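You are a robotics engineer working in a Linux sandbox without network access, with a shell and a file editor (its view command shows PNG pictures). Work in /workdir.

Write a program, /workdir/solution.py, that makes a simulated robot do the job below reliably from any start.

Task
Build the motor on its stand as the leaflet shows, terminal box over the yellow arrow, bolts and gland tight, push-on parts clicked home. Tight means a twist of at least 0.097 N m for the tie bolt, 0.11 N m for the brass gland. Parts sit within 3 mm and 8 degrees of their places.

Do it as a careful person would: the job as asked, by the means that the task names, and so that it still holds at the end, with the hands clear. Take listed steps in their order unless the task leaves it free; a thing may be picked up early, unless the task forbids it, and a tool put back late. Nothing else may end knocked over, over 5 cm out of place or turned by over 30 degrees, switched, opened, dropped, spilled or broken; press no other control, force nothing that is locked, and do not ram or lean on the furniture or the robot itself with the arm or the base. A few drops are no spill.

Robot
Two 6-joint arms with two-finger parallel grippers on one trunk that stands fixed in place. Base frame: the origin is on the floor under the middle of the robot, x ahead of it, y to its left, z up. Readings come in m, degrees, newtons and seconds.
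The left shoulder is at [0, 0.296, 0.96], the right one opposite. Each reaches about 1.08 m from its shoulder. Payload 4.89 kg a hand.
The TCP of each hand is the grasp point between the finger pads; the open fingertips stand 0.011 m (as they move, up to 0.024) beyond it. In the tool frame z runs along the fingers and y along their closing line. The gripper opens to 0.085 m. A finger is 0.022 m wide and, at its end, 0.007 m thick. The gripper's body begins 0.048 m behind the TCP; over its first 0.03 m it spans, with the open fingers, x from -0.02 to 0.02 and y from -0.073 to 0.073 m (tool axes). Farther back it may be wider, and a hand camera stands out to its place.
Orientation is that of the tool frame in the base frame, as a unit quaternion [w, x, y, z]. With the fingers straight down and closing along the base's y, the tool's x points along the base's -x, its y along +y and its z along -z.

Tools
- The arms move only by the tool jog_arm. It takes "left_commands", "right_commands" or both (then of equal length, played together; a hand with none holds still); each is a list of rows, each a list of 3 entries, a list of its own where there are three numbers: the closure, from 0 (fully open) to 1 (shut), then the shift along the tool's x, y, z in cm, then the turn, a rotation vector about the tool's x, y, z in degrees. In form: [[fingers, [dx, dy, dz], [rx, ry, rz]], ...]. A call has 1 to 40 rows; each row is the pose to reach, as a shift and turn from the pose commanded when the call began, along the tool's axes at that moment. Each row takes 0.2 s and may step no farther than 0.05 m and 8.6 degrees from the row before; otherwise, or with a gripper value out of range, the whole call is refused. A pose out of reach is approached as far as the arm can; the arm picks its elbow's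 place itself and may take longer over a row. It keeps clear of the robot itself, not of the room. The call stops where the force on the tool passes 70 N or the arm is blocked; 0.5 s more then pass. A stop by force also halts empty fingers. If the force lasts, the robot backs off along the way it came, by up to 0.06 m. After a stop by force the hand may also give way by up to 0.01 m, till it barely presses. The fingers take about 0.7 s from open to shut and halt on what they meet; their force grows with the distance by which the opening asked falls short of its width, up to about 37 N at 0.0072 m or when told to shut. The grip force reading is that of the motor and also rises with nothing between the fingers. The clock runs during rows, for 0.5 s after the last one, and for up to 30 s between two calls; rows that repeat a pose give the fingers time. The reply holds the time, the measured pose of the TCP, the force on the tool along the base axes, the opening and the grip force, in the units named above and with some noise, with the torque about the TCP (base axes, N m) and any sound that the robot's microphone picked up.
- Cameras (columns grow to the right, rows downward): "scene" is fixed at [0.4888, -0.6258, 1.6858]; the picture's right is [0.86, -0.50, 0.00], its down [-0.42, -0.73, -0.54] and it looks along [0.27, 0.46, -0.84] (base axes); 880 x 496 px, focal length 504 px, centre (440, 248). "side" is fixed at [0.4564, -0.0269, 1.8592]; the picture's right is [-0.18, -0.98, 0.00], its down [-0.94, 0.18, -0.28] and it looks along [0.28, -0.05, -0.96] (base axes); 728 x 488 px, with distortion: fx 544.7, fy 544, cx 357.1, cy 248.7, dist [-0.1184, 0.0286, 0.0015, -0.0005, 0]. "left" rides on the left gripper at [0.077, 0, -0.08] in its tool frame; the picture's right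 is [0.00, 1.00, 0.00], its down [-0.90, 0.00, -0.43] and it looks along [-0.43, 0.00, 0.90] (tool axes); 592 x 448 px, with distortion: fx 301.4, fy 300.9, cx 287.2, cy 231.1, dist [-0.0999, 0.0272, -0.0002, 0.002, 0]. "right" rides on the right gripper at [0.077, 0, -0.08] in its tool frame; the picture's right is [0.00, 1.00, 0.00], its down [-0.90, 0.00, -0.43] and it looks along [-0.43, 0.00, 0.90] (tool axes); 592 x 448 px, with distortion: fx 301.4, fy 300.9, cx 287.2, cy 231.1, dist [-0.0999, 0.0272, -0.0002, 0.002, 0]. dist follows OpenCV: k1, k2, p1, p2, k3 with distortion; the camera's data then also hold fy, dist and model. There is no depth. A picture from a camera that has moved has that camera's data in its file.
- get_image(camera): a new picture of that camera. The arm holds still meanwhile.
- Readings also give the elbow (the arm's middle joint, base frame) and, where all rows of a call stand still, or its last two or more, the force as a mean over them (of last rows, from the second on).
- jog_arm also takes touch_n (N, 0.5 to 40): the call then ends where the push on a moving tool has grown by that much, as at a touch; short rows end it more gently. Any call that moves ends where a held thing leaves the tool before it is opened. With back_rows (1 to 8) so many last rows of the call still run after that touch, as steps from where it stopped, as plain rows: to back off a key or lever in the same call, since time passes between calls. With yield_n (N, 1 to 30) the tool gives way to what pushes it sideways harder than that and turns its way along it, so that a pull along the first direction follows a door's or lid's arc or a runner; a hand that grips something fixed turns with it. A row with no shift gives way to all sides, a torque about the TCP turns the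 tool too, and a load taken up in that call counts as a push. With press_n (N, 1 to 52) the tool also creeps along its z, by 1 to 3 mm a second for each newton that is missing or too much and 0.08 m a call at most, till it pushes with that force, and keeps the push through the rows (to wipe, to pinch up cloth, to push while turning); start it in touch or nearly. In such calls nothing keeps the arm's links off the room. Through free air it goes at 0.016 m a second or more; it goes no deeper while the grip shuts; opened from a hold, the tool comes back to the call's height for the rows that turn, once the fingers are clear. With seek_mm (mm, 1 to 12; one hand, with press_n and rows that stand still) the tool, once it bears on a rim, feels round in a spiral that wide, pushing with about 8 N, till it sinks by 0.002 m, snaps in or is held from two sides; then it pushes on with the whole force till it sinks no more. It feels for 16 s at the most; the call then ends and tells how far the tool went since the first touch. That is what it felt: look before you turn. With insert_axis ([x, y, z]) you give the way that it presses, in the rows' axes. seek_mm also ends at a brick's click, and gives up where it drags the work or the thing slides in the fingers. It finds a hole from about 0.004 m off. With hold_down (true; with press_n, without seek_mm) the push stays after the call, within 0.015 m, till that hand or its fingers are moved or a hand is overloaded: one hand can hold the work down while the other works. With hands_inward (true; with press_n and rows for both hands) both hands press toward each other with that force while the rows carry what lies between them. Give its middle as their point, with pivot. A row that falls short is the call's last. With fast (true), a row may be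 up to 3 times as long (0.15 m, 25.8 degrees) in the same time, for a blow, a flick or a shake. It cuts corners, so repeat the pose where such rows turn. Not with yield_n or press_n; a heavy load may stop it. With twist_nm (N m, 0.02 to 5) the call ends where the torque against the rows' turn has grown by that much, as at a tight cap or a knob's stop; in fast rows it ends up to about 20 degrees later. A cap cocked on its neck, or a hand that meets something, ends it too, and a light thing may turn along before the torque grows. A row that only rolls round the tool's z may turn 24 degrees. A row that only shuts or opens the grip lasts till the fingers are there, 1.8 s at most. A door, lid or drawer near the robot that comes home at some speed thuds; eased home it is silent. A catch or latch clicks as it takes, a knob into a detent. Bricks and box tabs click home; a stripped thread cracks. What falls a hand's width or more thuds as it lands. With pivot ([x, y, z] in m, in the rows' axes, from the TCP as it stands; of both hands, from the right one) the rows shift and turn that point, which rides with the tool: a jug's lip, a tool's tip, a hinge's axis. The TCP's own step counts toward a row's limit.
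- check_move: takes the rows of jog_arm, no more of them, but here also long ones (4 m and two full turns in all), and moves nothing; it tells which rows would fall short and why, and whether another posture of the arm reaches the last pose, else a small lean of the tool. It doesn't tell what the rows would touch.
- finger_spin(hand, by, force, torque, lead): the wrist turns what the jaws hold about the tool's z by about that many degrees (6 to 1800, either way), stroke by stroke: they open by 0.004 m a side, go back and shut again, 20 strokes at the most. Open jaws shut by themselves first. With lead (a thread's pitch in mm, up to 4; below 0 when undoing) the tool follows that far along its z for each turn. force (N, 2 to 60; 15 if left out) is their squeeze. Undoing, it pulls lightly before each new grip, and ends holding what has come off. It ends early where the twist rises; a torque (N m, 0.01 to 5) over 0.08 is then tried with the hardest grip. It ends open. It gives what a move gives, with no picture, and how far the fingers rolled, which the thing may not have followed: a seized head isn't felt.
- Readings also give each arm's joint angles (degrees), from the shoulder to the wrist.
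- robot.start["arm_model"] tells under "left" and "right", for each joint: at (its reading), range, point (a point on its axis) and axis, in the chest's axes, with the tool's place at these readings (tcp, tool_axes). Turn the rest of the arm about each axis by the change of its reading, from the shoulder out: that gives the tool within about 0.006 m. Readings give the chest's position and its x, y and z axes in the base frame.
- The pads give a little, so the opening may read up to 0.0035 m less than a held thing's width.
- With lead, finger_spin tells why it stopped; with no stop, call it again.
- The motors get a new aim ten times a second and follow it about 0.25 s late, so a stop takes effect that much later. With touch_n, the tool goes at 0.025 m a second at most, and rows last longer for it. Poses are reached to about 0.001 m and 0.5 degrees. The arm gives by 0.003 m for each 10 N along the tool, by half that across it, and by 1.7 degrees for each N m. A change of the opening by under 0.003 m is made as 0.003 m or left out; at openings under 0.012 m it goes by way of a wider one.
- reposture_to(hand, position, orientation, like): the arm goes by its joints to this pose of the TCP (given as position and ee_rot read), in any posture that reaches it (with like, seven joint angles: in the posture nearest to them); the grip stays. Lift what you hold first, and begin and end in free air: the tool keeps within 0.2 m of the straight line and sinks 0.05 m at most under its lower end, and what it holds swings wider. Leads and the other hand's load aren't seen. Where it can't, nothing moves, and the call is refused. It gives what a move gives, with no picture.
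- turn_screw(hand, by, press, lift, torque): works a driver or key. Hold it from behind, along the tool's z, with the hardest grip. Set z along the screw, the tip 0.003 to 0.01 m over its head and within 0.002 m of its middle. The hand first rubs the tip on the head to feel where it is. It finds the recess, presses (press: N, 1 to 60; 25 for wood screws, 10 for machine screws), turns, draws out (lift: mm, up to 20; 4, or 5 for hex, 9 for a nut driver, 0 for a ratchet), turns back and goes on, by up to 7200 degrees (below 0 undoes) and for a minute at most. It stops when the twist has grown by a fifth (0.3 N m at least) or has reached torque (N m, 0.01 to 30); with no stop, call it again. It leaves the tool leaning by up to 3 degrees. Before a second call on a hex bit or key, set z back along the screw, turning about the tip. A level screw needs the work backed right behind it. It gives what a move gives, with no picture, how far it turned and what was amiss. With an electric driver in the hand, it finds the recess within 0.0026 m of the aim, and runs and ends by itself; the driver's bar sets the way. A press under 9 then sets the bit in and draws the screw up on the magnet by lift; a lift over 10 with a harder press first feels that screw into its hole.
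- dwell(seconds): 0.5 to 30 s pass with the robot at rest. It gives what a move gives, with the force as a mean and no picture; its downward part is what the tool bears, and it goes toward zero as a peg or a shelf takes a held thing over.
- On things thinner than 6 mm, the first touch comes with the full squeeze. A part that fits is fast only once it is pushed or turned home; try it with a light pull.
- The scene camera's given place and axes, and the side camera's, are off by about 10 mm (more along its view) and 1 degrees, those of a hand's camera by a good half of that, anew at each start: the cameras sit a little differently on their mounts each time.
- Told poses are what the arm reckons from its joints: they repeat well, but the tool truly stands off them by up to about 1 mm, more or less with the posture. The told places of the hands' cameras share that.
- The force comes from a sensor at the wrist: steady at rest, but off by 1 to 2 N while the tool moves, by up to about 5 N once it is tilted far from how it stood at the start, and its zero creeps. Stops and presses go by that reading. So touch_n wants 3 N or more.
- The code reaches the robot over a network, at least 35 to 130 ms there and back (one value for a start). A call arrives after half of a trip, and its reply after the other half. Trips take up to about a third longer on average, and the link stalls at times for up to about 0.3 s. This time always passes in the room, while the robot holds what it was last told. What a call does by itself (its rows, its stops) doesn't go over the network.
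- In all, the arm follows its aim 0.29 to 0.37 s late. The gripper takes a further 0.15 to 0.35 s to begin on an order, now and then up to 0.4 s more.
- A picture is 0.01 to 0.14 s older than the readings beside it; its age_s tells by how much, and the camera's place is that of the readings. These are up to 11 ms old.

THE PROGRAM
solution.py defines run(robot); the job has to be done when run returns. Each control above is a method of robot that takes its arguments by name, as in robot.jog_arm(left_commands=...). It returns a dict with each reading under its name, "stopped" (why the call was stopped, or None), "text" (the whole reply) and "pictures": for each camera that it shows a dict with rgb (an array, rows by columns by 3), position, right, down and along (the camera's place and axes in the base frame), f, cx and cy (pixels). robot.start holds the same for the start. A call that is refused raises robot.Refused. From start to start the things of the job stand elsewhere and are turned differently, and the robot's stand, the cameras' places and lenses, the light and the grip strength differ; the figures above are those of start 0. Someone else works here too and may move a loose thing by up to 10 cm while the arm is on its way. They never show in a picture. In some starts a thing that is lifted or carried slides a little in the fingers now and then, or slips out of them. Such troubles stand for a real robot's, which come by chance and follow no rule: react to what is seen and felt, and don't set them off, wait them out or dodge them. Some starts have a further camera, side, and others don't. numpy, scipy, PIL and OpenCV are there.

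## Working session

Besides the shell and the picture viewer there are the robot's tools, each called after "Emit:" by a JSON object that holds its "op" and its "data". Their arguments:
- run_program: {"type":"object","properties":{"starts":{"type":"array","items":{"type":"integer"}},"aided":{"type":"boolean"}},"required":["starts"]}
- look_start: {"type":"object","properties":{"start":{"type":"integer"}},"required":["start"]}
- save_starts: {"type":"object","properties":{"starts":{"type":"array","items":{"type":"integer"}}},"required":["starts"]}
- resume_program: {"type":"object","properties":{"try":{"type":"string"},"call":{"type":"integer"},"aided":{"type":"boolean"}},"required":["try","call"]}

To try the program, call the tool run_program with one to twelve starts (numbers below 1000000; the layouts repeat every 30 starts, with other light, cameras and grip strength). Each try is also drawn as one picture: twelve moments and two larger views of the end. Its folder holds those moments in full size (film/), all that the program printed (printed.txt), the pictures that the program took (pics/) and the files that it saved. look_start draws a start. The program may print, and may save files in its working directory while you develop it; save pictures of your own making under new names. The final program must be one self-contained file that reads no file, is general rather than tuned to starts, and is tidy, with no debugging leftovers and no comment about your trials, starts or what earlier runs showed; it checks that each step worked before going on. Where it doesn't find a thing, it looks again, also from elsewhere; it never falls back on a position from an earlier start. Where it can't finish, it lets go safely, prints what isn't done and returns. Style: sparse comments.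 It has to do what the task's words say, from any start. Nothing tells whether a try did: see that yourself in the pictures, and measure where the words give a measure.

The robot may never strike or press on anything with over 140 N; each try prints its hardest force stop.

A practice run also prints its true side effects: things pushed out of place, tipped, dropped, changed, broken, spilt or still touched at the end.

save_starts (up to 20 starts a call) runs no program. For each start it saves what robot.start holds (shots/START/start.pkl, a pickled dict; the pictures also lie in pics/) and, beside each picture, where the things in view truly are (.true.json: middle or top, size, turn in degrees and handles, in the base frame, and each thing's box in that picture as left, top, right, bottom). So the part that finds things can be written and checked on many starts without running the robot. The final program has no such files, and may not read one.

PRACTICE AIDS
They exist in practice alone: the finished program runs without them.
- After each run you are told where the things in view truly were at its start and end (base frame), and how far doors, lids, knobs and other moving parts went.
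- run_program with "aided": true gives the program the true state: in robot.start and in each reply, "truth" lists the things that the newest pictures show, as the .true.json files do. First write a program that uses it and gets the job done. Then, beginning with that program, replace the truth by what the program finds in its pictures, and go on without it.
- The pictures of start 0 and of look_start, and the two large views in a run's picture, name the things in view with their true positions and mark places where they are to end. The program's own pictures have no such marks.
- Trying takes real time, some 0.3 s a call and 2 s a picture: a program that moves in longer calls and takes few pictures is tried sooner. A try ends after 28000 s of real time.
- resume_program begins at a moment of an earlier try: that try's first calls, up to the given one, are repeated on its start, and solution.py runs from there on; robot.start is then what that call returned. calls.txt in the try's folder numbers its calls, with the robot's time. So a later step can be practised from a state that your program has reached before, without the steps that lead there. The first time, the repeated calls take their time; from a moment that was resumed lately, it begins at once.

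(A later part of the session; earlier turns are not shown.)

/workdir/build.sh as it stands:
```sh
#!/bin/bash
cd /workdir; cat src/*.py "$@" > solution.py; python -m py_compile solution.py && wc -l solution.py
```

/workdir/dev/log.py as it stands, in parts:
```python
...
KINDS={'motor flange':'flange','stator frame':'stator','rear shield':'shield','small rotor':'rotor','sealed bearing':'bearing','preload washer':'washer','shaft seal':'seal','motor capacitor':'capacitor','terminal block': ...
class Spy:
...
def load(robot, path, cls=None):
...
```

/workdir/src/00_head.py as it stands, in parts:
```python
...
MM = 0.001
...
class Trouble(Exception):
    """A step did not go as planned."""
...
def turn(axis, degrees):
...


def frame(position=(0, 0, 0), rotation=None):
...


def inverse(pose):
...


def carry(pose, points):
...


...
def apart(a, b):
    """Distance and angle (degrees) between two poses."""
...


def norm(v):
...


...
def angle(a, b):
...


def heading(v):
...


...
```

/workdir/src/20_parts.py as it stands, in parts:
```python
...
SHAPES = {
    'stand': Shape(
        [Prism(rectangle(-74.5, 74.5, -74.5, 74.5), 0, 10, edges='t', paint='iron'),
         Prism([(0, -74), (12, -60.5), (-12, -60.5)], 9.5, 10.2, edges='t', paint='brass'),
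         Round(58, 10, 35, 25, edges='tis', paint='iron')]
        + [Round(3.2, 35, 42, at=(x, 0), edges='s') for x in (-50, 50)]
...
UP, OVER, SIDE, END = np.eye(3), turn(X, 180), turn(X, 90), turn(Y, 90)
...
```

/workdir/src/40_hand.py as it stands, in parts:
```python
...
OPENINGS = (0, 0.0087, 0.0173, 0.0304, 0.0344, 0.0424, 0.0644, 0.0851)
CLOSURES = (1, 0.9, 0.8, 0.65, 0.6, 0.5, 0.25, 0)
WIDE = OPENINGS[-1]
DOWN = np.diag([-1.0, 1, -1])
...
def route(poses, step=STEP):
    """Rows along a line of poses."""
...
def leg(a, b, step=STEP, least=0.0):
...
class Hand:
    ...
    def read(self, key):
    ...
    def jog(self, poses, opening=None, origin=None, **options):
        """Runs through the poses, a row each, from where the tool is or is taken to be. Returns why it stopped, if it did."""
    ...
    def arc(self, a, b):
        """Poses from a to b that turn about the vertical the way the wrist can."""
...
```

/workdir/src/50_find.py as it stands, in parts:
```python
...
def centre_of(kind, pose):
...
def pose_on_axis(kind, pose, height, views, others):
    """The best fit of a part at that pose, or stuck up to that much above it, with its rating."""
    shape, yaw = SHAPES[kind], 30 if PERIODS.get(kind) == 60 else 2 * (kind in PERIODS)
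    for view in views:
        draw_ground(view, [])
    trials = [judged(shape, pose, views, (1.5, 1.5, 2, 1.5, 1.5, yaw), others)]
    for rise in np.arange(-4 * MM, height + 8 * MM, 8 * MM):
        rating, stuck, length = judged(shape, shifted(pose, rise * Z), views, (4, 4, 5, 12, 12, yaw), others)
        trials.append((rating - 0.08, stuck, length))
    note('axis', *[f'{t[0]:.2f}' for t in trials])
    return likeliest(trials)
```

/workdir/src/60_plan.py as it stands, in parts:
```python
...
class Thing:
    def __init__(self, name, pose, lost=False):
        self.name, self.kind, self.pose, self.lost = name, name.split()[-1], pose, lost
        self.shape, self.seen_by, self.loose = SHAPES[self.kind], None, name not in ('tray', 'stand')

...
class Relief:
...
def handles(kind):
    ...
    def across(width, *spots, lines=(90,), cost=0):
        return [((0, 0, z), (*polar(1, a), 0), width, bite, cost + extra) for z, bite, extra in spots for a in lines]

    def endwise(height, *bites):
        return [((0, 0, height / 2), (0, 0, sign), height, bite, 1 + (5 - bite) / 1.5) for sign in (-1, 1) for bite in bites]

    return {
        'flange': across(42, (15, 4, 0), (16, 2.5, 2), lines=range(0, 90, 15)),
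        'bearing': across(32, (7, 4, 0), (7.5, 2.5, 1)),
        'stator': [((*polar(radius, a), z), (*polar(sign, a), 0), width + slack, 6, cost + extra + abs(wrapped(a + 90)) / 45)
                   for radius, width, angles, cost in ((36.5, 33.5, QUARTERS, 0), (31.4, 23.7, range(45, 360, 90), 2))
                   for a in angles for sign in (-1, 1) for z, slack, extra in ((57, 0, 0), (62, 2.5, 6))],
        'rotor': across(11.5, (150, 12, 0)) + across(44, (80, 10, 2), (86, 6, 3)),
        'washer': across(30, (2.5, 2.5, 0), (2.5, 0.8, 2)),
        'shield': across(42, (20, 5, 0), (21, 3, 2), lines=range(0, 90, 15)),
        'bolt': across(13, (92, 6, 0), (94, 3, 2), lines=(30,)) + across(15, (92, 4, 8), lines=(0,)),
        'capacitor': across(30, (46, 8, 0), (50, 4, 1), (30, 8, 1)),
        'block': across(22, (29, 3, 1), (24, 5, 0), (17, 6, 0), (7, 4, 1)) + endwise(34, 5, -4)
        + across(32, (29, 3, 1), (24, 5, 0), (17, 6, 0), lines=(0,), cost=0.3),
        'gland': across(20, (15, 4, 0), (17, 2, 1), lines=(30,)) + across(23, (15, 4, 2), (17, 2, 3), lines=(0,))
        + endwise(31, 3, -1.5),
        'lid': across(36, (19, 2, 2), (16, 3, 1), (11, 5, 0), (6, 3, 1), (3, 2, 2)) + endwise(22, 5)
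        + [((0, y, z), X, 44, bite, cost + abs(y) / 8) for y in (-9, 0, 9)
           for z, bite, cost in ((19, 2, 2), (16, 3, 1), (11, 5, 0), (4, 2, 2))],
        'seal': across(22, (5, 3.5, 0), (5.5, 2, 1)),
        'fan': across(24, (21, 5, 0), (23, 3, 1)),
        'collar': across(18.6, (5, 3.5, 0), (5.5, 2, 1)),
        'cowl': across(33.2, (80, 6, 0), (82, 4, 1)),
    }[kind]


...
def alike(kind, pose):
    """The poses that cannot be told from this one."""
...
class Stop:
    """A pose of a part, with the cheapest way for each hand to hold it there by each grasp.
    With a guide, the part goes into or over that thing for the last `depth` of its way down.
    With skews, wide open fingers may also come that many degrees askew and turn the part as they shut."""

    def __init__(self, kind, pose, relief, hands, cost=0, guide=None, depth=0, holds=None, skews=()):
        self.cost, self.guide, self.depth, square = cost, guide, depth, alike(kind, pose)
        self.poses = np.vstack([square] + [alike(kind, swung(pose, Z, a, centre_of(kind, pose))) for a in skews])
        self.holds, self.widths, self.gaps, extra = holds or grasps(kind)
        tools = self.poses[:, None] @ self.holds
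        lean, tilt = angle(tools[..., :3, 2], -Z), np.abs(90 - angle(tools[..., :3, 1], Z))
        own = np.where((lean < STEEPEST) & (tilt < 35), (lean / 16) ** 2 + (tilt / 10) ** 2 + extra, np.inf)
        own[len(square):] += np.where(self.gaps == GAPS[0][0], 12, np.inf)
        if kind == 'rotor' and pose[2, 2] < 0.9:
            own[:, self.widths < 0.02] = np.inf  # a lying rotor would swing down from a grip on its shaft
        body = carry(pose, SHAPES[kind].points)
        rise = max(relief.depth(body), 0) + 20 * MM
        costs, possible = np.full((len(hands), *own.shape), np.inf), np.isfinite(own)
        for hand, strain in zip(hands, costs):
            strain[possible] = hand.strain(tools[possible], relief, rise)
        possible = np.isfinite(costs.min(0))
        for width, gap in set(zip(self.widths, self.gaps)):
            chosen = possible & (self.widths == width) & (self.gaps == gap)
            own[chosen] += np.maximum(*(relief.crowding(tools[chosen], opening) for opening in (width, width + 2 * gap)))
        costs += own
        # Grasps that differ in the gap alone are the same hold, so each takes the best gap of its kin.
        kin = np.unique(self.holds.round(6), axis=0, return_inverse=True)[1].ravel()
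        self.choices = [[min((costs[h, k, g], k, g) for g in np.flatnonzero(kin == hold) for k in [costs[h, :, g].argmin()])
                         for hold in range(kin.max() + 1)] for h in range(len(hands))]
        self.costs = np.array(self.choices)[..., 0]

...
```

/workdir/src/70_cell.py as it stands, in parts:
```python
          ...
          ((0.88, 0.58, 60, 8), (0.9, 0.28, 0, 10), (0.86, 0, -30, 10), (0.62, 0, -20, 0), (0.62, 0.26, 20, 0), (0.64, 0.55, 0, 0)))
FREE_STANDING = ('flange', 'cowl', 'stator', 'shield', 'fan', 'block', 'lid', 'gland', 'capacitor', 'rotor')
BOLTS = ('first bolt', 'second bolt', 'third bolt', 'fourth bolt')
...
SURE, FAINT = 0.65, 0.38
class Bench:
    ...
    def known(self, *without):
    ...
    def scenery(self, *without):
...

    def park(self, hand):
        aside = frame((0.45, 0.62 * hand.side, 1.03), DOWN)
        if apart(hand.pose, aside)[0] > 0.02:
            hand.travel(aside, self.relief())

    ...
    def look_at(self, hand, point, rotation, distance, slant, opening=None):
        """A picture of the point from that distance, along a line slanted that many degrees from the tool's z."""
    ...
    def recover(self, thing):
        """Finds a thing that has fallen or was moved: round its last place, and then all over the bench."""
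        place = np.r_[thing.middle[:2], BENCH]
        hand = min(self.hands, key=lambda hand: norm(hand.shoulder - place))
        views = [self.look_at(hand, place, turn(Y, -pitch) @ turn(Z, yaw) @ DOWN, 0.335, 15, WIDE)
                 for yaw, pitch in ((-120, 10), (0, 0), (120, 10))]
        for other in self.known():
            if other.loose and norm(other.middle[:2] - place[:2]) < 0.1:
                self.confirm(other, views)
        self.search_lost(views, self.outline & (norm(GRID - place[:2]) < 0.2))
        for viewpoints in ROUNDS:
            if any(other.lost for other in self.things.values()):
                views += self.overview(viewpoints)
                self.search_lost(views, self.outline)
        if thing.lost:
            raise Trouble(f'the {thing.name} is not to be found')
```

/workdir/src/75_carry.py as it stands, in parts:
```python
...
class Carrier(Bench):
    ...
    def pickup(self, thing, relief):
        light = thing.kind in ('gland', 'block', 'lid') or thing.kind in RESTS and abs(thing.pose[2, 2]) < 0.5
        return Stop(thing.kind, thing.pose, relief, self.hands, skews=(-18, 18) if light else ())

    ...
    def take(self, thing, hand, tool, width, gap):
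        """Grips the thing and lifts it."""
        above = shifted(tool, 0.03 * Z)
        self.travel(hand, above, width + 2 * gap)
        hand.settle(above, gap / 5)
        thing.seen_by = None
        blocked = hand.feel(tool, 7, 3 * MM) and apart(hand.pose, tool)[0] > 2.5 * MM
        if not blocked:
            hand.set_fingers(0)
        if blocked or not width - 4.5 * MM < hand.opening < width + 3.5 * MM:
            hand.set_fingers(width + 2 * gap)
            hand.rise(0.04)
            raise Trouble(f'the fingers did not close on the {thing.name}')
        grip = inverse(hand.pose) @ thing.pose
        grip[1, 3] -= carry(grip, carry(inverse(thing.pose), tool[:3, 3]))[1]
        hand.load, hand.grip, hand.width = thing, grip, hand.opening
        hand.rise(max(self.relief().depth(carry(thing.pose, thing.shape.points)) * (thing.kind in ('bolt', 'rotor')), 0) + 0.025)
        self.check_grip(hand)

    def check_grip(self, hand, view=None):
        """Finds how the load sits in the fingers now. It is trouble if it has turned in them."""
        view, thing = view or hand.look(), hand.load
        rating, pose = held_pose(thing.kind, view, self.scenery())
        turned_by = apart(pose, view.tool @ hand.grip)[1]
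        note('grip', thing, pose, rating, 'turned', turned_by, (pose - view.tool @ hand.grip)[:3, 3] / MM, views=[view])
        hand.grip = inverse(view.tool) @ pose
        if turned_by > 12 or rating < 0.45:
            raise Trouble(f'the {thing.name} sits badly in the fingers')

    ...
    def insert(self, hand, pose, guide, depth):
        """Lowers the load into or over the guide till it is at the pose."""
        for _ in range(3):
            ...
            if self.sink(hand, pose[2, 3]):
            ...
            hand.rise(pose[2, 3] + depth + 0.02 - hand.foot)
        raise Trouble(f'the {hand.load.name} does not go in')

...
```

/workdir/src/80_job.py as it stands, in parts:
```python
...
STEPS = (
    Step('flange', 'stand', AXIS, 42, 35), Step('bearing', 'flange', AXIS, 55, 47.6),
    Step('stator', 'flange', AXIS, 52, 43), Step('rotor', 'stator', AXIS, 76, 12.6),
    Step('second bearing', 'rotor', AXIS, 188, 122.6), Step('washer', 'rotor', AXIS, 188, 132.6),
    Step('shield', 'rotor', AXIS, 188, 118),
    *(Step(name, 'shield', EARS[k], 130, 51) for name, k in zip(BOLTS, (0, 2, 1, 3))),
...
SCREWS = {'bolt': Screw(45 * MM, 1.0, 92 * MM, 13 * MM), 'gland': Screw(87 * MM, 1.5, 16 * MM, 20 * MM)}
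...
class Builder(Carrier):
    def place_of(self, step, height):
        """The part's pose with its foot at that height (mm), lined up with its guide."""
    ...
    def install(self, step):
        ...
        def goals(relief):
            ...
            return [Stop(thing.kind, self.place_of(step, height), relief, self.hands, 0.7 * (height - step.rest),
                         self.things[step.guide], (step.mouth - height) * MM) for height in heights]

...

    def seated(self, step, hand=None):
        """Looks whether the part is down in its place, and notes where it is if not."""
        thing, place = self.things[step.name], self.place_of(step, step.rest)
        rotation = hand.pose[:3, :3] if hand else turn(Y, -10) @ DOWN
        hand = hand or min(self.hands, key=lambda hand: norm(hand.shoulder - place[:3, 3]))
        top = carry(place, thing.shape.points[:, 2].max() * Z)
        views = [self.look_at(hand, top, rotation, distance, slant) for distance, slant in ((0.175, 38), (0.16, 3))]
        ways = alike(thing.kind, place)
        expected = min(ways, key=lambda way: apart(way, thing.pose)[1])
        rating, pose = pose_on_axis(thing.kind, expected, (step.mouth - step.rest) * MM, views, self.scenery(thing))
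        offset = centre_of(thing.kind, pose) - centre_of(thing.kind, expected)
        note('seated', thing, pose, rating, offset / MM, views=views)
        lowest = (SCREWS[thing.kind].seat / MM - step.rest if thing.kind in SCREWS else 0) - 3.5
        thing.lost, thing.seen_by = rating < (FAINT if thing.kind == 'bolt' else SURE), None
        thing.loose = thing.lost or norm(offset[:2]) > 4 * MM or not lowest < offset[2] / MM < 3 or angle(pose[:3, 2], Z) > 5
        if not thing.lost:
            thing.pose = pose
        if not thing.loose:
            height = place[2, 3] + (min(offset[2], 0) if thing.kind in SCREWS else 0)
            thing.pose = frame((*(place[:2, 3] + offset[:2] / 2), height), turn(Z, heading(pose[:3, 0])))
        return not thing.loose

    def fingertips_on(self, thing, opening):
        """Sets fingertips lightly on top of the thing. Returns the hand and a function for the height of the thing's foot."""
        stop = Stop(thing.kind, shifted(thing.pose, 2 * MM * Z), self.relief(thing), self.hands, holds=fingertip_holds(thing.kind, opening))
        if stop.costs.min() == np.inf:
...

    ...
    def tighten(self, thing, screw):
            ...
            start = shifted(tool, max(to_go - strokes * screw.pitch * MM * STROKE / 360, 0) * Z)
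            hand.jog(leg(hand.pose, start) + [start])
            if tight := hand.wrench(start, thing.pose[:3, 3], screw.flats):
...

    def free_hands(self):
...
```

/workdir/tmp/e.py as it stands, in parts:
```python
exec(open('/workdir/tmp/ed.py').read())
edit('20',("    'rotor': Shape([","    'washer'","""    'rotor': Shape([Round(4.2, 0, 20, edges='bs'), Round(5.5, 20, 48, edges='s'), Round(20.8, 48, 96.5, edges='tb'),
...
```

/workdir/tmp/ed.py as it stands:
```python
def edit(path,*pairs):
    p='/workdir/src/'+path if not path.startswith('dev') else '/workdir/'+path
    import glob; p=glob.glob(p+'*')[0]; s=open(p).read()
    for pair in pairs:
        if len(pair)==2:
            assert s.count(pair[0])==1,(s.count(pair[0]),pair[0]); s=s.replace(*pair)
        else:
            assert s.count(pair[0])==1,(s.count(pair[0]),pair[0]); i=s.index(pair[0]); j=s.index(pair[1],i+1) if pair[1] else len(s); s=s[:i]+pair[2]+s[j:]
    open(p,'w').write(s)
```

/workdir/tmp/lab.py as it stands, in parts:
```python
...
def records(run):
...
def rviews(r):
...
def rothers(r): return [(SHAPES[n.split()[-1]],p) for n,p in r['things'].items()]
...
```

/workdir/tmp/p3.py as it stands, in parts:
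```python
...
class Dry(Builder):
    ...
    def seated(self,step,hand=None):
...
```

```bash
cd /workdir; grep -l 'seated block 0.7 ' runs/027_*/log.txt; grep -h 'seated block' runs/027_*/log.txt | cut -c1-170; grep -h 'seated capacitor' runs/027_*/log.txt | cut -c1-170; python tmp/ov.py 027_start120 124 125 110 111
```

```text
runs/027_start120/log.txt
   # seated block 0.7 [-3.1  0.2  1.8] pics 124,125 est-true [-2.1 -0.4  2. ] tilt 1.8/0 yaw 90.1/90.0 true [739.   0. 811.] [ 69. 103.]
   # seated block 1.16 [-0.9  0.6  0.1] pics 112,113 est-true [ 0.1 -0.1  0.3] tilt 0.2/0 yaw 90.6/-90.0 true [789.  50. 811.] [ 69. 103.]
   # seated block 1.19 [-0.8 -1.3 -0.3] pics 111,112 est-true [ 0.6  0.4 -0.1] tilt 0.4/0 yaw 90.2/90.0 true [739. 199. 811.] [ 69. 103.]
   # seated block 1.13 [-0.6  0.7  0.7] pics 124,125 est-true [0.4 0.1 0.8] tilt 0.1/0 yaw 89.8/90.0 true [739. 100. 811.] [ 69. 103.]
   # seated block 1.12 [-1.  -1.5  0.4] pics 122,123 est-true [ 0.1 -0.5  0.5] tilt 0.5/0 yaw 89.5/89.0 true [789. 100. 811.] [ 69. 103.]
   # seated block 0.76 [ 0.6 -0.2 -0.8] pics 126,127 est-true [ 1.2 -0.3 -0.7] tilt 0.3/0 yaw 89.2/-90.0 true [789. 151. 811.] [ 69. 103.]
   # seated block 0.83 [-1.9  0.6  1.4] pics 125,126 est-true [-0.8  0.7  1.6] tilt 0.6/0 yaw 89.6/-90.0 true [789. 100. 811.] [ 69. 103.]
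   # seated block 1.17 [-1.2 -0.3  0.6] pics 117,118 est-true [-0.3 -0.6  0.7] tilt 0.5/0 yaw 90.6/-90.0 true [739.  99. 811.] [ 69. 103.]
   # seated capacitor 0.88 [0.9 4.7 0.1] pics 110,111 est-true [1.  5.1 0.2] tilt 10.5/0 yaw 90.7/-83.0 true [819.  74. 804.] [ 51. 107.]
   # seated capacitor 1.04 [0.8 0.2 0.2] pics 112,113 est-true [1.  0.5 0.2] tilt 1.6/0 yaw 90.6/-83.0 true [819.  74. 804.] [ 51. 107.]
   # seated capacitor 1.17 [ 0.9 -0.3 -1. ] pics 105,106 est-true [ 0.4 -0.6 -1. ] tilt 0.4/0 yaw -89.6/156.0 true [870. 124. 804.] [ 51. 107.]
   # seated capacitor 1.21 [-0.4 -0.4 -0.9] pics 104,105 est-true [ 0.3 -0.2 -0.9] tilt 0.2/0 yaw -90.2/-98.0 true [820. 274. 804.] [ 51. 107.]
   # seated capacitor 1.19 [ 0.3 -0.1 -0.3] pics 117,118 est-true [-0.1 -0.3 -0.3] tilt 0.5/0 yaw -89.7/-98.0 true [820. 174. 804.] [ 51. 107.]
   # seated capacitor 1.16 [-1.3 -0.1 -0.6] pics 115,116 est-true [ 0.1 -0.5 -0.6] tilt 1.1/0 yaw -91.0/-28.0 true [870. 174. 804.] [ 51. 107.]
   # seated capacitor 1.17 [-0.9 -0.  -0.9] pics 118,119 est-true [-0.2 -0.4 -0.9] tilt 0.5/0 yaw -90.9/177.0 true [870. 224. 804.] [ 51. 107.]
   # seated capacitor 1.19 [-0.7 -0.4 -0.4] pics 111,112 est-true [-0.1 -0.9 -0.4] tilt 0.5/0 yaw -90.4/-115.0 true [870. 174. 804.] [ 51. 107.]
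   # seated capacitor 1.02 [ 0.3 -0.3  0.1] pics 106,107 est-true [ 0.4 -0.8  0.1] tilt 0.9/0 yaw -89.4/130.0 true [819. 174. 804.] [ 51. 107.]
```

View /workdir/tmp/a.png

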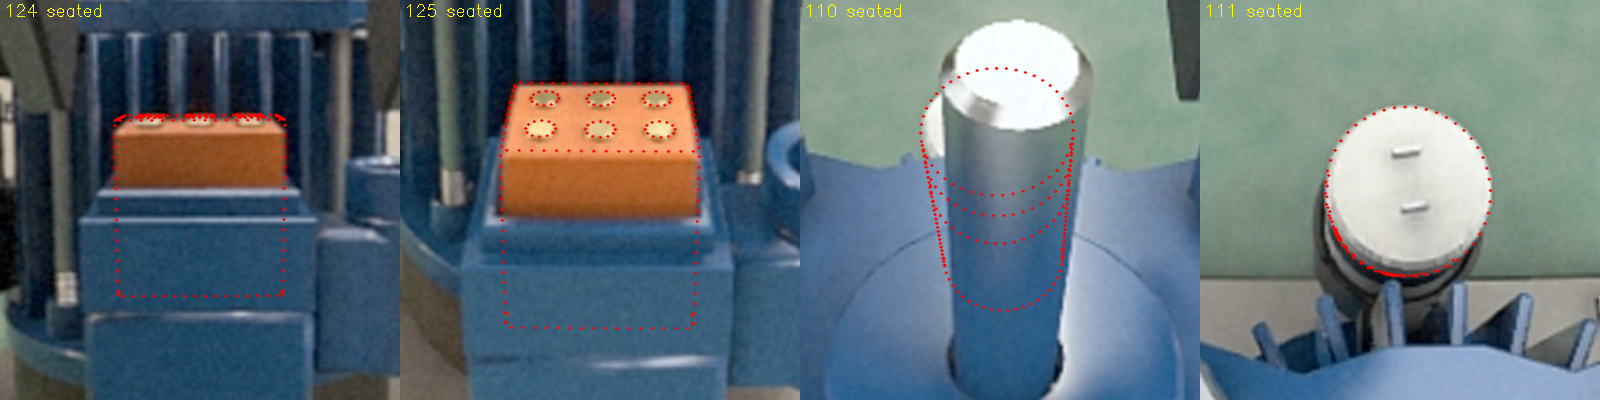

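```bash
cd /workdir; cat > tmp/c8.py <<'E'
exec(open('/workdir/tmp/lab.py').read())
cv2.setNumThreads(1)
def note(*a,**k):
    global last; last=[float(x) for x in a[1:]]
def one(run):
    out=[]
    for r in records(run):
        if r['tag']!='seated' or angle(r['pose'][:3,2],Z)>3 or r['kind']=='bolt': continue
        views=rviews(r); step=[s for s in STEPS if s.name==r['name']][0]
        p=frame(r['pose'][:3,3]-4.5*MM*Z,turn(Z,heading(r['pose'][:3,0])))
        rating,pose=pose_on_axis(r['kind'],p,8*MM,views,rothers(r))
        out.append((r['kind'],last[0],max(last[1:])+0.08,(pose-p)[2,3]/MM))
    return out
import multiprocessing as mp
with mp.Pool(2) as P: R=sum(P.map(one,['027_start%d'%n for n in (120,122,125,126,139,144)]),[])
for k in sorted({r[0] for r in R}): print(k,' '.join(f'{r[1]:.2f}/{r[2]:.2f}/{r[3]:.1f}' for r in R if r[0]==k))
E
time python tmp/c8.py
```

```text
bearing 1.28/1.28/4.4 1.19/1.19/4.1 1.24/1.25/4.1 1.12/1.12/4.2 1.28/1.28/4.4 1.16/1.16/4.3 1.29/1.29/4.4 1.12/1.12/4.4 1.25/1.25/4.3 1.13/1.13/4.3 1.23/1.22/4.3 1.02/1.01/4.3
block 0.69/0.73/4.6 1.14/1.14/4.1 1.20/1.21/4.2 1.14/1.14/4.2 0.28/0.78/4.5 0.59/0.82/4.6
capacitor 1.04/1.10/3.8 1.18/1.15/4.2 1.22/1.20/4.2 1.20/1.21/4.2 1.18/1.18/4.2 1.19/1.20/4.2
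collar 1.24/1.26/5.0 1.15/1.20/4.7 0.99/1.35/4.7 1.37/1.34/4.2 1.25/1.25/3.5 1.28/1.30/4.0
cowl 1.02/1.03/4.5 1.03/1.04/4.5 1.04/1.04/4.5 0.99/0.99/4.5 1.01/1.01/4.5 0.98/0.99/4.5
fan 1.13/1.13/4.4 1.08/1.09/4.4 1.10/1.10/4.4 1.15/1.15/4.3 1.08/1.08/4.4 1.05/1.05/4.4
flange 1.16/1.17/4.4 1.19/1.19/4.4 1.18/1.18/4.4 1.19/1.20/4.5 1.19/1.19/4.5 1.17/1.17/4.4
gland 0.61/0.94/4.3 0.99/0.99/4.4 1.07/1.09/4.1 0.98/0.98/4.3 1.01/0.99/4.5 0.98/1.01/3.6
lid 1.21/1.22/4.3 1.26/1.26/4.2 1.22/1.27/4.3 1.29/1.31/4.4 1.26/1.25/4.3 1.31/1.31/4.4
rotor 0.84/0.85/1.7 0.75/0.74/1.3 0.85/0.87/1.8 0.78/0.83/1.9 0.90/0.91/1.4 0.70/0.75/1.5
seal 1.07/1.11/4.5 0.81/1.08/4.6 1.10/1.11/3.4 1.14/1.12/3.9 1.07/1.13/2.7 0.75/1.10/5.7
shield 1.02/1.00/4.3 1.07/1.07/4.2 1.10/1.10/4.3 1.09/1.09/4.4 1.08/1.10/4.2 1.01/1.01/4.4
stator 1.03/1.04/4.4 1.00/1.05/4.2 1.06/1.07/4.4 1.01/1.04/4.8 0.97/1.03/4.3 0.95/1.02/4.4
washer 1.12/1.15/3.6 1.08/1.09/4.3 1.13/1.19/4.1 1.20/1.21/4.2 1.02/1.13/4.3 0.95/1.07/4.4
real	0m29.477s
user	0m57.853s
sys	0m0.282s
```

```bash
cd /workdir; grep -H -E 'left the tool|slipped' runs/*/log.txt | cut -c1-260; for f in runs/02[2-7]*/log.txt; do echo -n "$f $(grep -c '# grip' $f) $(grep -c DONE $f); "; done; echo; ls runs/027_start120 | head -40; cat runs/027_start120/printed.txt
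```

```text
runs/012_start25/log.txt:95 194s jog_arm l 10  p [864.3  63.6 853.9] F [-0.1 -0.5  0.1] o 9.1 g 2 row 8 (left hand): the held thing left the tool; the commanded pose is now the measured one heard: thud
runs/015_start17/log.txt:107 226s jog_arm l 13  p [840.  298.1 858.3] F [-0.2  0.3 -0.2] o 0.0 g 30 row 7 (left hand): the held thing left the tool; the commanded pose is now the measured one 
runs/019_start17/log.txt:106 224s jog_arm l 6  p [898.9 380.6 830.9] F [-0.2 -0.3  0.2] o 0.0 g 29 row 6 (left hand): the held thing left the tool; the commanded pose is now the measured one 
runs/024_start17/log.txt:67 162s jog_arm l 8 {'press_n': 3, 'insert_axis': [0.0, 0.0, 1.0]} p [820.5 148.1 803.7] F [-0.4  0.  -0.4] o 30.7 g 0 row 5 (left hand): the held thing left the tool; the commanded pose is now the measured one 
runs/024_start17/log.txt:960 2859s jog_arm l 9  p [741.3 151.1 879.1] F [-1.  -0.8  0.2] o 32.8 g 0 row 6 (left hand): the held thing left the tool; the commanded pose is now the measured one 
runs/024_start17/log.txt:   # TROUBLE the lid slipped out of the fingers
runs/024_start2/log.txt:99 291s jog_arm l 8 {'press_n': 3, 'insert_axis': [0.14, -0.0, 0.99]} p [872.1  46.5 804.8] F [-0.4  0.2  1.2] o 28.7 g 0 row 6 (left hand): the held thing left the tool; the commanded pose is now the measured one 
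runs/026_start11/log.txt:812 2408s jog_arm l 6  p [820.4  99.7 952.1] F [ 1.8 -1.  -0.7] o 14.4 g 0 row 4 (left hand): the held thing left the tool; the commanded pose is now the measured one 
runs/026_start11/log.txt:851 2477s jog_arm l 6  p [820.8 100.2 954.6] F [ 1.5 -0.7 -0.8] o 13.9 g 0 row 4 (left hand): the held thing left the tool; the commanded pose is now the measured one 
runs/027_start122/log.txt:1743 3641s jog_arm l 6  p [873.8  48.8 957.5] F [2.  0.3 0.3] o 14.3 g 0 row 4 (left hand): the held thing left the tool; the commanded pose is now the measured one 
runs/027_start149/log.txt:845 2409s jog_arm l 6  p [820.5  99.1 952.6] F [ 0.4  1.3 -1.1] o 14.0 g 0 row 3 (left hand): the held thing left the tool; the commanded pose is now the measured one 
runs/024_start17/log.txt 61 14; runs/024_start2/log.txt 28 7; runs/025_start17/log.txt 0 0; runs/026_start11/log.txt 45 19; runs/026_start19/log.txt 20 7; runs/026_start2/log.txt 31 7; runs/026_start6/log.txt 24 10; runs/027_start120/log.txt 47 19; runs/027_start122/log.txt 45 19; runs/027_start125/log.txt 44 19; runs/027_start126/log.txt 49 19; runs/027_start135/log.txt 42 15; runs/027_start139/log.txt 50 19; runs/027_start144/log.txt 48 19; runs/027_start149/log.txt 45 19; 
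big.npz
calls.txt
film
film.png
log.txt
pics
printed.txt
records.pkl
solution.py
state107.pkl
state139.pkl
state168.pkl
state194.pkl
state222.pkl
state249.pkl
state349.pkl
state412.pkl
state489.pkl
state556.pkl
state614.pkl
state668.pkl
state743.pkl
state784.pkl
state815.pkl
state82.pkl
state854.pkl
state892.pkl
state931.pkl
Trouble: the fingers did not close on the capacitor.
Trouble: the capacitor is not in its place.
The motor is built.
```

```bash
cd /workdir; sed -n '945,985p' runs/024_start17/log.txt | sed -E 's/  +/ /g' | cut -c1-210; echo; sed -n '100,108p' runs/015_start17/log.txt | sed -E 's/  +/ /g' | cut -c1-210;  sed -n '100,107p' runs/019_start17/log.txt | sed -E 's/  +/ /g' | cut -c1-210
```

```text
 # held 0.99 0.93 0.60 0.74 0.75 0.84 0.85 0.22 0.21 0.25
 # grip capacitor 0.99 turned 0.25 [ 0. 0.1 -0.1] pics 122 est-true [ 0. -0.8 -1. ] tilt 0.2/0 yaw -89.4/-35.0 true [820. 224. 856.] [103. 159.]
 # guide stator 0.67 1013.72 [-1.6 0.6 0. ] pics 121,122 est-true [-0.1 -0. -0. ] tilt 0.0/0 yaw -89.8/-90.0 true [797. 169. 808.] [ 43. 123.]
654 2093s jog_arm l 9 p [818.9 226.3 872.2] F [-0.7 -0.2 0.1] o 29.6 g 37 
655 2096s jog_arm l 9 p [818.5 226.4 872. ] F [-0.4 0. 0. ] o 29.6 g 37 
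656 2098s jog_arm l 9 p [818.7 226.6 872.3] F [-0.8 -0.3 0.1] o 29.6 g 37 
657 2103s jog_arm l 20 {'press_n': 7, 'insert_axis': [0.14, -0.0, 0.99]} p [818.9 226.2 844.5] F [ 0.3 -2.9 1.2] o 29.6 g 36 
 # pressed 9.06
658 2105s jog_arm l 9 {'press_n': 7, 'insert_axis': [0.14, -0.0, 0.99]} p [819.1 226.2 838.1] F [-1. -2.6 6.6] o 29.6 g 37 
 # pressed 2.66
659 2107s jog_arm l 7 {'press_n': 7, 'insert_axis': [0.14, -0.0, 0.99]} p [819.1 226.2 838.1] F [-0.9 -2.7 6.8] o 29.6 g 37 
 # pressed 2.66
660 image left 123
 # held 0.81 0.72 0.60 0.68 0.76 0.55 0.63 0.03 0.18 0.16
 # grip capacitor 0.81 turned 0.57 [ 0. -0.7 -0.2] pics 123 est-true [ 0.2 -2.1 -1.6] tilt 0.8/0 yaw -89.4/-34.0 true [819. 225. 804.] [ 51. 107.]
661 2114s jog_arm l 5 {'press_n': 14, 'insert_axis': [0.14, -0.0, 0.99], 'seek_mm': 3} p [821.4 226.1 838.6] F [-1.9 -0.1 1.5] o 29.6 g 37 row 5 (left hand): it sank and bears again, or is held from two sides; 
 # sought 2.96
662 2117s jog_arm l 7 {'press_n': 7, 'insert_axis': [0.14, 0.02, 0.99]} p [821.6 226.1 838.5] F [-5.1 -0.9 6.7] o 29.6 g 37 
 # pressed 2.86
663 image left 124
 # held 0.72 0.68 0.43 0.53 0.48 0.65 0.57 0.01 0.09 0.07
 # grip capacitor 0.72 turned 0.2 [-0. -0.3 -0.1] pics 124 est-true [ 0.1 -1.4 -1.3] tilt 1.4/1 yaw -88.6/-34.0 true [821. 224. 804.] [ 51. 107.]
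664 2134s jog_arm l 5 {'press_n': 14, 'insert_axis': [0.14, 0.02, 0.99], 'seek_mm': 4} p [819.9 226.1 838.1] F [-1.2 -8.4 7.7] o 29.6 g 37 the left tool went since the first touch: [-0.0014, 0.0003, -0.0002]
 # sought 2.29
665 2136s jog_arm l 6 {'press_n': 7, 'insert_axis': [0.13, 0.0, 0.99]} p [819.9 226.1 838.1] F [-0.1 -9.2 5.9] o 29.6 g 37 
 # pressed 2.29
666 image left 125
 # held 0.63 0.58 0.42 0.47 0.19 0.35 0.26 -0.06 0.05 0.03
 # grip capacitor 0.63 turned 0.54 [ 0. -0.4 0.1] pics 125 est-true [-0. -2.1 -1.6] tilt 1.0/0 yaw -86.8/-32.0 true [820. 225. 804.] [ 51. 107.]
667 2153s jog_arm l 5 {'press_n': 14, 'insert_axis': [0.13, 0.0, 0.99], 'seek_mm': 5} p [820.4 225.6 838.1] F [ -4.6 -10.1 6.9] o 29.6 g 37 the left tool went since the first touch: [0.0005, -0.0005, 0.0]
 # sought 2.36
668 2155s jog_arm l 1 p [820.4 225.5 838.4] F [-1.1 -0.9 0.2] o 46.3 g 0 
669 2156s jog_arm l 2 p [820.4 225.5 838.4] F [-0.5 -0.9 0.3] o 46.3 g 0 
670 2158s jog_arm l 6 p [821.6 230.4 864.4] F [-0.4 -0.1 -0.3] o 46.3 g 0 
671 2160s jog_arm l 4 p [821.5 230.3 868.3] F [ 0.2 -1. -0.6] o 46.3 g 0 
672 2161s jog_arm l 5 p [817.5 254.6 900.5] F [-0.3 -0.3 -0.2] o 46.3 g 0 
673 image left 126
674 2164s jog_arm l 7 p [824.4 144.9 949.7] F [-0.6 0. 0.1] o 46.3 g 0 
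675 image left 127
 # axis 1.16 1.09 1.09 1.02 0.65 0.55 0.34
 # seated capacitor 1.16 [ 0.6 -0.1 3. ] pics 126,127 est-true [ 0.4 -0.8 -1. ] tilt 0.5/0 yaw -89.4/-32.0 true [820. 224. 804.] [ 51. 107.]

 # receiver stator 0.82 1879.62 [ 0.5 -1.1 0.1] est-true [-1.4 1.1 0.1] tilt 0.3/0 yaw -90.2/-90.0 true [798. 169. 808.] [ 43. 123.]
173 350s jog_arm l 9 p [820.8 146. 968.8] F [-0.4 0.1 -5.8] o 11.7 g 37 
174 353s jog_arm l 9 p [822.3 145.7 968.1] F [-0.9 0. -6.1] o 11.7 g 37 
175 355s jog_arm l 9 p [820.8 145.9 968.5] F [-0.2 -0.4 -5.9] o 11.7 g 38 
176 358s jog_arm l 9 p [820.9 145.9 968.3] F [ 0.2 0.1 -6. ] o 11.7 g 37 
 # saved 176
177 366s jog_arm l 40 {'touch_n': 5} p [821.5 146.3 922.3] F [-0.6 0.4 -5.3] o 11.7 g 37 row 35 (left hand): touch 
 # foot at 34.4 tip 172.1
```

```bash
cd /workdir; grep -B14 -A22 '^960 ' runs/024_start17/log.txt | grep -v '# held' | sed -E 's/  +/ /g' | cut -c1-190; echo;  grep -B3 '^107 ' runs/015_start17/log.txt | sed -E 's/  +/ /g' | cut -c1-190
```

```text
950 2841s jog_arm l 9 p [740.8 149.5 875.6] F [-0.7 -0.2 0. ] o 43.9 g 36 
951 2844s jog_arm l 11 {'press_n': 7, 'insert_axis': [-0.04, 0.0, 1.0]} p [741.1 150.3 854.3] F [-2.1 1.9 5.4] o 43.9 g 37 
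 # pressed -8.22
952 2846s jog_arm l 6 p [739.9 148.7 886.4] F [-0.6 0.2 -0.4] o 43.9 g 37 
953 2847s jog_arm l 4 p [740.5 149. 909.6] F [-1. -0.2 -0.1] o 43.9 g 37 
954 2849s jog_arm l 6 p [810.9 150. 967. ] F [-0.9 0. -0.1] o 43.9 g 36 
955 image left 174
956 2852s jog_arm l 10 p [741.7 148. 894.2] F [-0.2 0.3 0.3] o 43.9 g 37 
957 image left 175
 # grip lid 1.21 turned 0.21 [ 0.1 0.1 -0.1] pics 175 est-true [ 1. 0. -1.4] tilt 0.2/2 yaw 90.8/91.0 true [740. 148. 866.] [129. 153.]
 # guide stator 0.68 850.74 [-0.8 0.1 0. ] pics 174,175 est-true [-0.3 -0.5 0. ] tilt 0.0/0 yaw -90.0/-90.0 true [798. 169. 808.] [ 43. 123.]
958 2855s jog_arm l 9 p [740.5 149.5 874.9] F [-0.5 -0.1 0.1] o 43.9 g 37 
959 2857s jog_arm l 9 p [740.7 149.8 875.6] F [-0.8 -0.7 0.4] o 43.9 g 36 
960 2859s jog_arm l 9 p [741.3 151.1 879.1] F [-1. -0.8 0.2] o 32.8 g 0 row 6 (left hand): the held thing left the tool; the commanded pose is now the measured one 
 # TROUBLE the lid slipped out of the fingers
961 2861s jog_arm l 5 p [712.9 148.5 911.9] F [ 0.6 -0.6 0. ] o 0.0 g 30 
962 image left 176
963 2863s jog_arm l 7 p [823.8 147.8 952.8] F [-0.1 -0.3 -0.1] o 0.0 g 30 
964 image left 177
 # axis 0.15 0.32 0.26 0.34 0.30
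 # seated lid 0.34 [-3.2 -2.7 10.6] pics 176,177 est-true [ 56.4 -202.2 97.6] tilt 6.2/180 yaw 90.2/74.0 true [681. 348. 736.] [ 0. 22.]
965 2868s jog_arm l 19 p [750. 142. 974.1] F [ 0.6 -0.6 -0.1] o 84.8 g 0 
966 2869s jog_arm l 2 p [748.9 142. 974.6] F [ 0.6 -0.5 -0.1] o 84.8 g 0 
967 image left 178
968 2874s jog_arm l 19 p [751.3 150.6 979.6] F [-0.6 -0.4 0. ] o 84.8 g 0 
969 2875s jog_arm l 2 p [751.1 150.6 979. ] F [-0.4 -0.6 0.4] o 84.8 g 0 
970 image left 179
971 2880s jog_arm l 19 p [748.7 160.8 975.2] F [ 0.3 -0.2 -0.9] o 84.8 g 0 
972 2881s jog_arm l 2 p [749.5 160.9 973.7] F [0.1 0.1 0. ] o 84.8 g 0 
973 image left 180
 # search lid 1.2 pics 178,179,180 est-true [-0.2 0.3 -1.4] tilt 177.9/180 yaw -106.5/74.0 true [681. 348. 736.] [ 0. 22.]
 # plan lid left inf lean 90 width 22 8.0 8.0 direct [740.5 148.5 812. ]
 # TROUBLE there is no way to move the lid
974 2890s jog_arm l 18 p [720.8 247.9 973.9] F [-1.4 -0.2 0.6] o 84.8 g 0 
975 2894s jog_arm l 17 p [690.4 333.1 975.5] F [ 0.5 -0.9 0.3] o 84.8 g 0 
976 2895s jog_arm l 3 p [689. 339.5 974. ] F [ 0.5 -0.9 -0.2] o 84.8 g 0 

104 221s jog_arm l 1 p [898.6 380.4 801.2] F [-1. 0. -0.2] o 33.5 g 37 
105 222s jog_arm l 2 p [898.6 380.4 801.2] F [-1. 0.1 0. ] o 33.5 g 37 
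106 224s jog_arm l 6 p [898.4 381.2 829.9] F [ 0. -0.6 -12.3] o 33.5 g 37 
107 226s jog_arm l 13 p [840. 298.1 858.3] F [-0.2 0.3 -0.2] o 0.0 g 30 row 7 (left hand): the held thing left the tool; the commanded pose is now the measured one 
```

```bash
cd /workdir; cat > tmp/e1.py <<'E'
exec(open('/workdir/tmp/ed.py').read())
edit('80',
 ("hand.jog(leg(hand.pose, start) + [start])","hand.jog(route(hand.arc(hand.pose, start)) + [start])"),
 ("self.things[step.guide], (step.mouth - height) * MM) for height in heights]","self.things[step.guide], (step.mouth - height) * MM, tried=thing.tried) for height in heights]"),
 ("    def seated(self, step, hand=None):","    def fingertips_on",'''    def seated(self, step, hand=None):
        """Looks whether the part is down in its place, from all sides if it seems not to be, and notes where it is."""
        thing, place = self.things[step.name], self.place_of(step, step.rest)
        rotation = hand.pose[:3, :3] if hand else turn(Y, -10) @ DOWN
        hand = hand or self.nearest_hand(place[:3, 3])
        top = carry(place, thing.shape.points[:, 2].max() * Z)
        expected = min(alike(thing.kind, place), key=lambda way: apart(way, thing.pose)[1])
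        lowest = (SCREWS[thing.kind].seat / MM - step.rest if thing.kind in SCREWS else 0) - 3.5
        views, thing.seen_by = [], None
        for shots in ([(rotation, 0.175, 38), (rotation, 0.16, 3)], [(side, 0.175, 22) for side in SIDES]):
            views += [self.look_at(hand, top, *shot) for shot in shots]
            rating, pose = pose_on_axis(thing.kind, expected, (step.mouth - step.rest) * MM, views, self.scenery(thing))
            offset = centre_of(thing.kind, pose) - centre_of(thing.kind, expected)
            note('seated', thing, pose, rating, offset / MM, views=views)
            thing.lost = rating < (FAINT if thing.kind == 'bolt' else SURE)
            thing.loose = thing.lost or norm(offset[:2]) > 4 * MM or not lowest < offset[2] / MM < 3 or angle(pose[:3, 2], Z) > 5
            if not thing.loose:
                height = place[2, 3] + (min(offset[2], 0) if thing.kind in SCREWS else 0)
                thing.pose = frame((*(place[:2, 3] + offset[:2] / 2), height), turn(Z, heading(pose[:3, 0])))
                return True
        if not thing.lost:
            thing.pose = pose
        return False

'''))
edit('70',
 ("FREE_STANDING = (","SIDES = [turn(Y, -pitch) @ turn(Z, yaw) @ DOWN for yaw, pitch in ((-120, 10), (0, 0), (120, 10))]\nFREE_STANDING = ("),
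 ("    def park(self, hand):","    def nearest_hand(self, point):\n        return min(self.hands, key=lambda hand: norm(hand.shoulder - point))\n\n    def park(self, hand):"),
 ("        hand = min(self.hands, key=lambda hand: norm(hand.shoulder - place))\n","        for other in self.known():","        views = [self.look_at(self.nearest_hand(place), place, side, 0.335, 15, WIDE) for side in SIDES]\n"))
edit('60',
 ("        self.shape, self.seen_by, self.loose = SHAPES[self.kind], None, name not in ('tray', 'stand')","        self.shape, self.loose = SHAPES[self.kind], name not in ('tray', 'stand')\n        self.seen_by, self.tried = None, []"),
 ("'bearing': across(32, (7, 4, 0), (7.5, 2.5, 1)),","'bearing': across(32, (5, 4.5, 0), (7, 4, 0.7), (7.5, 2.5, 3)),"),
 ("'washer': across(30, (2.5, 2.5, 0), (2.5, 0.8, 2)),","'washer': across(30, (2, 3.5, 0), (2.5, 2.5, 1.5), (2.5, 1.2, 6)),"),
 ("'seal': across(22, (5, 3.5, 0), (5.5, 2, 1)),","'seal': across(22, (4, 4.5, 0), (5, 3.5, 1.5), (5.5, 2, 7)),"),
 ("'collar': across(18.6, (5, 3.5, 0), (5.5, 2, 1)),","'collar': across(18.6, (4, 4.5, 0), (5, 3.5, 1.5), (5.5, 2, 7)),"),
 ("and turn the part as they shut.\"\"\"","and turn the part as they shut.\n    Tool poses like those already tried cost more.\"\"\""),
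 ("holds=None, skews=()):","holds=None, skews=(), tried=()):"),
 ("        if kind == 'rotor' and pose[2, 2] < 0.9:","""        for tool in tried:
            parallel = (np.abs(tools[..., :3, 1] @ tool[:3, 1]) > 0.93) & (tools[..., :3, 2] @ tool[:3, 2] > 0.96)
            own += 6 * (parallel & (norm(tools[..., :3, 3] - tool[:3, 3]) < 15 * MM))
        if kind == 'rotor' and pose[2, 2] < 0.9:"""))
edit('75',
 ("skews=(-18, 18) if light else ())","skews=(-18, 18) if light else (), tried=thing.tried)"),
 ("        thing.seen_by = None\n        blocked","        thing.seen_by = None\n        thing.tried.append(tool)\n        blocked"),
 ("rating < 0.45:","rating < 0.3:"),
 ("        raise Trouble(f'the {hand.load.name} does not go in')","        hand.load.tried.append(pose @ inverse(hand.grip))\n        raise Trouble(f'the {hand.load.name} does not go in')"))
edit('50',("trials.append((rating - 0.08, stuck, length))","trials.append((rating - 0.14, stuck, length))"))
E
python tmp/e1.py; cat tmp/flt.py; time python tmp/p3.py 15 2 | cut -c1-700
```

```text
import sys,re
for l in sys.stdin:
    out=[]
    if not re.match(r'\d+:',l): print(l.rstrip()[:250]); continue
    for w in re.findall(r'!!.*?!!|\S+',l):
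        m=re.match(r'\w+:[lr](\d+)/',w); p=re.search(r'\(p(\w+)\)',w); s=re.search(r'\(s[lr](\d+)',w)
        if not m or int(m[1])>14 or w.endswith('R') or (p and float(p[1])>12) or (s and int(s[1])>0): out.append(w)
    print(*out)
2: rotor:r15/30>30R flang:l0/0>0 beari:l10/0>0+4 stato:l14/8>8R stato:l0/0>0 rotor:r7/30>30 secon:l2/8>8 washe:l6/8>8+4 shiel:l2/8>8 first:r11/22>22+2(sl10c42)(p2) secon:r6/22>22(sl0c0)(p0) third:r19/30>30+7(sl7c43)(p1) fourt:r1/8>8(sl0c1)(p1) capac:l1/0>0 block:r3/0>0 gland:r36/0>0R gland:r24/38>52(sr0c14)(p0) lid:r17/0>0+10(p0) seal:l8/15>15+4 fan:r10/30>30(p5) colla:r11/15>15+4(p2) cowl:l2/8>8(p1) 91s
15: flang:l0/0>0 beari:l10/0>0+4 stato:l1/0>0 rotor:r48/0>0R rotor:r35/45>45R rotor:r7/30>30 secon:l2/8>8 washe:l6/8>8+4 shiel:l2/8>8 first:r15/22>22+2(sl7c38)(p1) secon:r6/22>22(sl0c0)(p0) third:r25/30>30+7(sl0c2)(p1) fourt:r2/15>15(sl0c0)(p0) capac:l2/8>8 block:l3/0>0 gland:r39/15>15R gland:r24/38>52(sl0c11)(p0) lid:r55/37>37R lid:l17/0>0+10(p0) seal:l8/8>8+4 fan:r7/22>22(p5) colla:l12/15>15+4(p1) cowl:l1/8>8(p1) 94s
real	1m34.940s
user	3m0.299s
sys	0m4.728s
```

```bash
cd /workdir; cat > dev/drop.py <<'E'

# ---- fault injection: the fingers are opened in mid-carry
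import zlib
TRIES = 4
FUSES = None
real_getattr = Spy.__getattr__
def tampered(self, name):
    call = real_getattr(self, name)
    if name != 'jog_arm': return call
    def jog(**k):
        global FUSES
        if FUSES is None:
            r = np.random.default_rng(zlib.crc32(self.start['pictures']['left']['rgb'].tobytes()) + 1)
            FUSES = {s.name: r.integers(5, 62) for s in STEPS if r.random() < (0.3 if s.name in (*BOLTS, 'flange', 'stator', 'shield') else 0.6)}
            self.note('FUSES', FUSES)
        key = 'right_commands' if 'right_commands' in k else 'left_commands'
        hand = BUILDER.hands[key[0] == 'r']
        if hand.load and hand.load.name in FUSES and len(k) == 1 and hand.closure > 0.99:
            rows = k[key]; FUSES[hand.load.name] -= len(rows)
            if FUSES[hand.load.name] < 0:
                n = len(rows) + FUSES.pop(hand.load.name)
                rows = (rows + [rows[-1]] * 4)[:min(n + 4, 40)]
                c = float(np.interp(hand.width + 0.012, OPENINGS, CLOSURES))
                r = dict(call(**{key: [[c if i >= min(n, 36) else row[0], *row[1:]] for i, row in enumerate(rows)]}))
                self.note('DROP', hand.load.name, 'from', (hand.pose @ hand.grip)[:3, 3] / MM, [(np.array(t['centre']) / MM, t['tilt']) for t in self.truth if KINDS.get(t['name']) == hand.load.kind])
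                r['stopped'] = 'the held thing left the tool'
                return r
        return call(**k)
    return jog
Spy.__getattr__ = tampered
Builder.tighten = lambda *a: None
real_persist = Builder.persist
def persist(self, action, *a):
    try: return real_persist(self, action, *a)
    except Trouble:
        if not a or not isinstance(a[0], Step) or a[0].name in ('flange', 'stator', 'rotor', 'shield'): raise
        note('GAVE UP', a[0].name); print('GAVE UP', a[0].name); self.free_hands(); del self.things[a[0].name]
Builder.persist = persist
E
./build.sh dev/log.py dev/drop.py
```

```text
2026 solution.py
```

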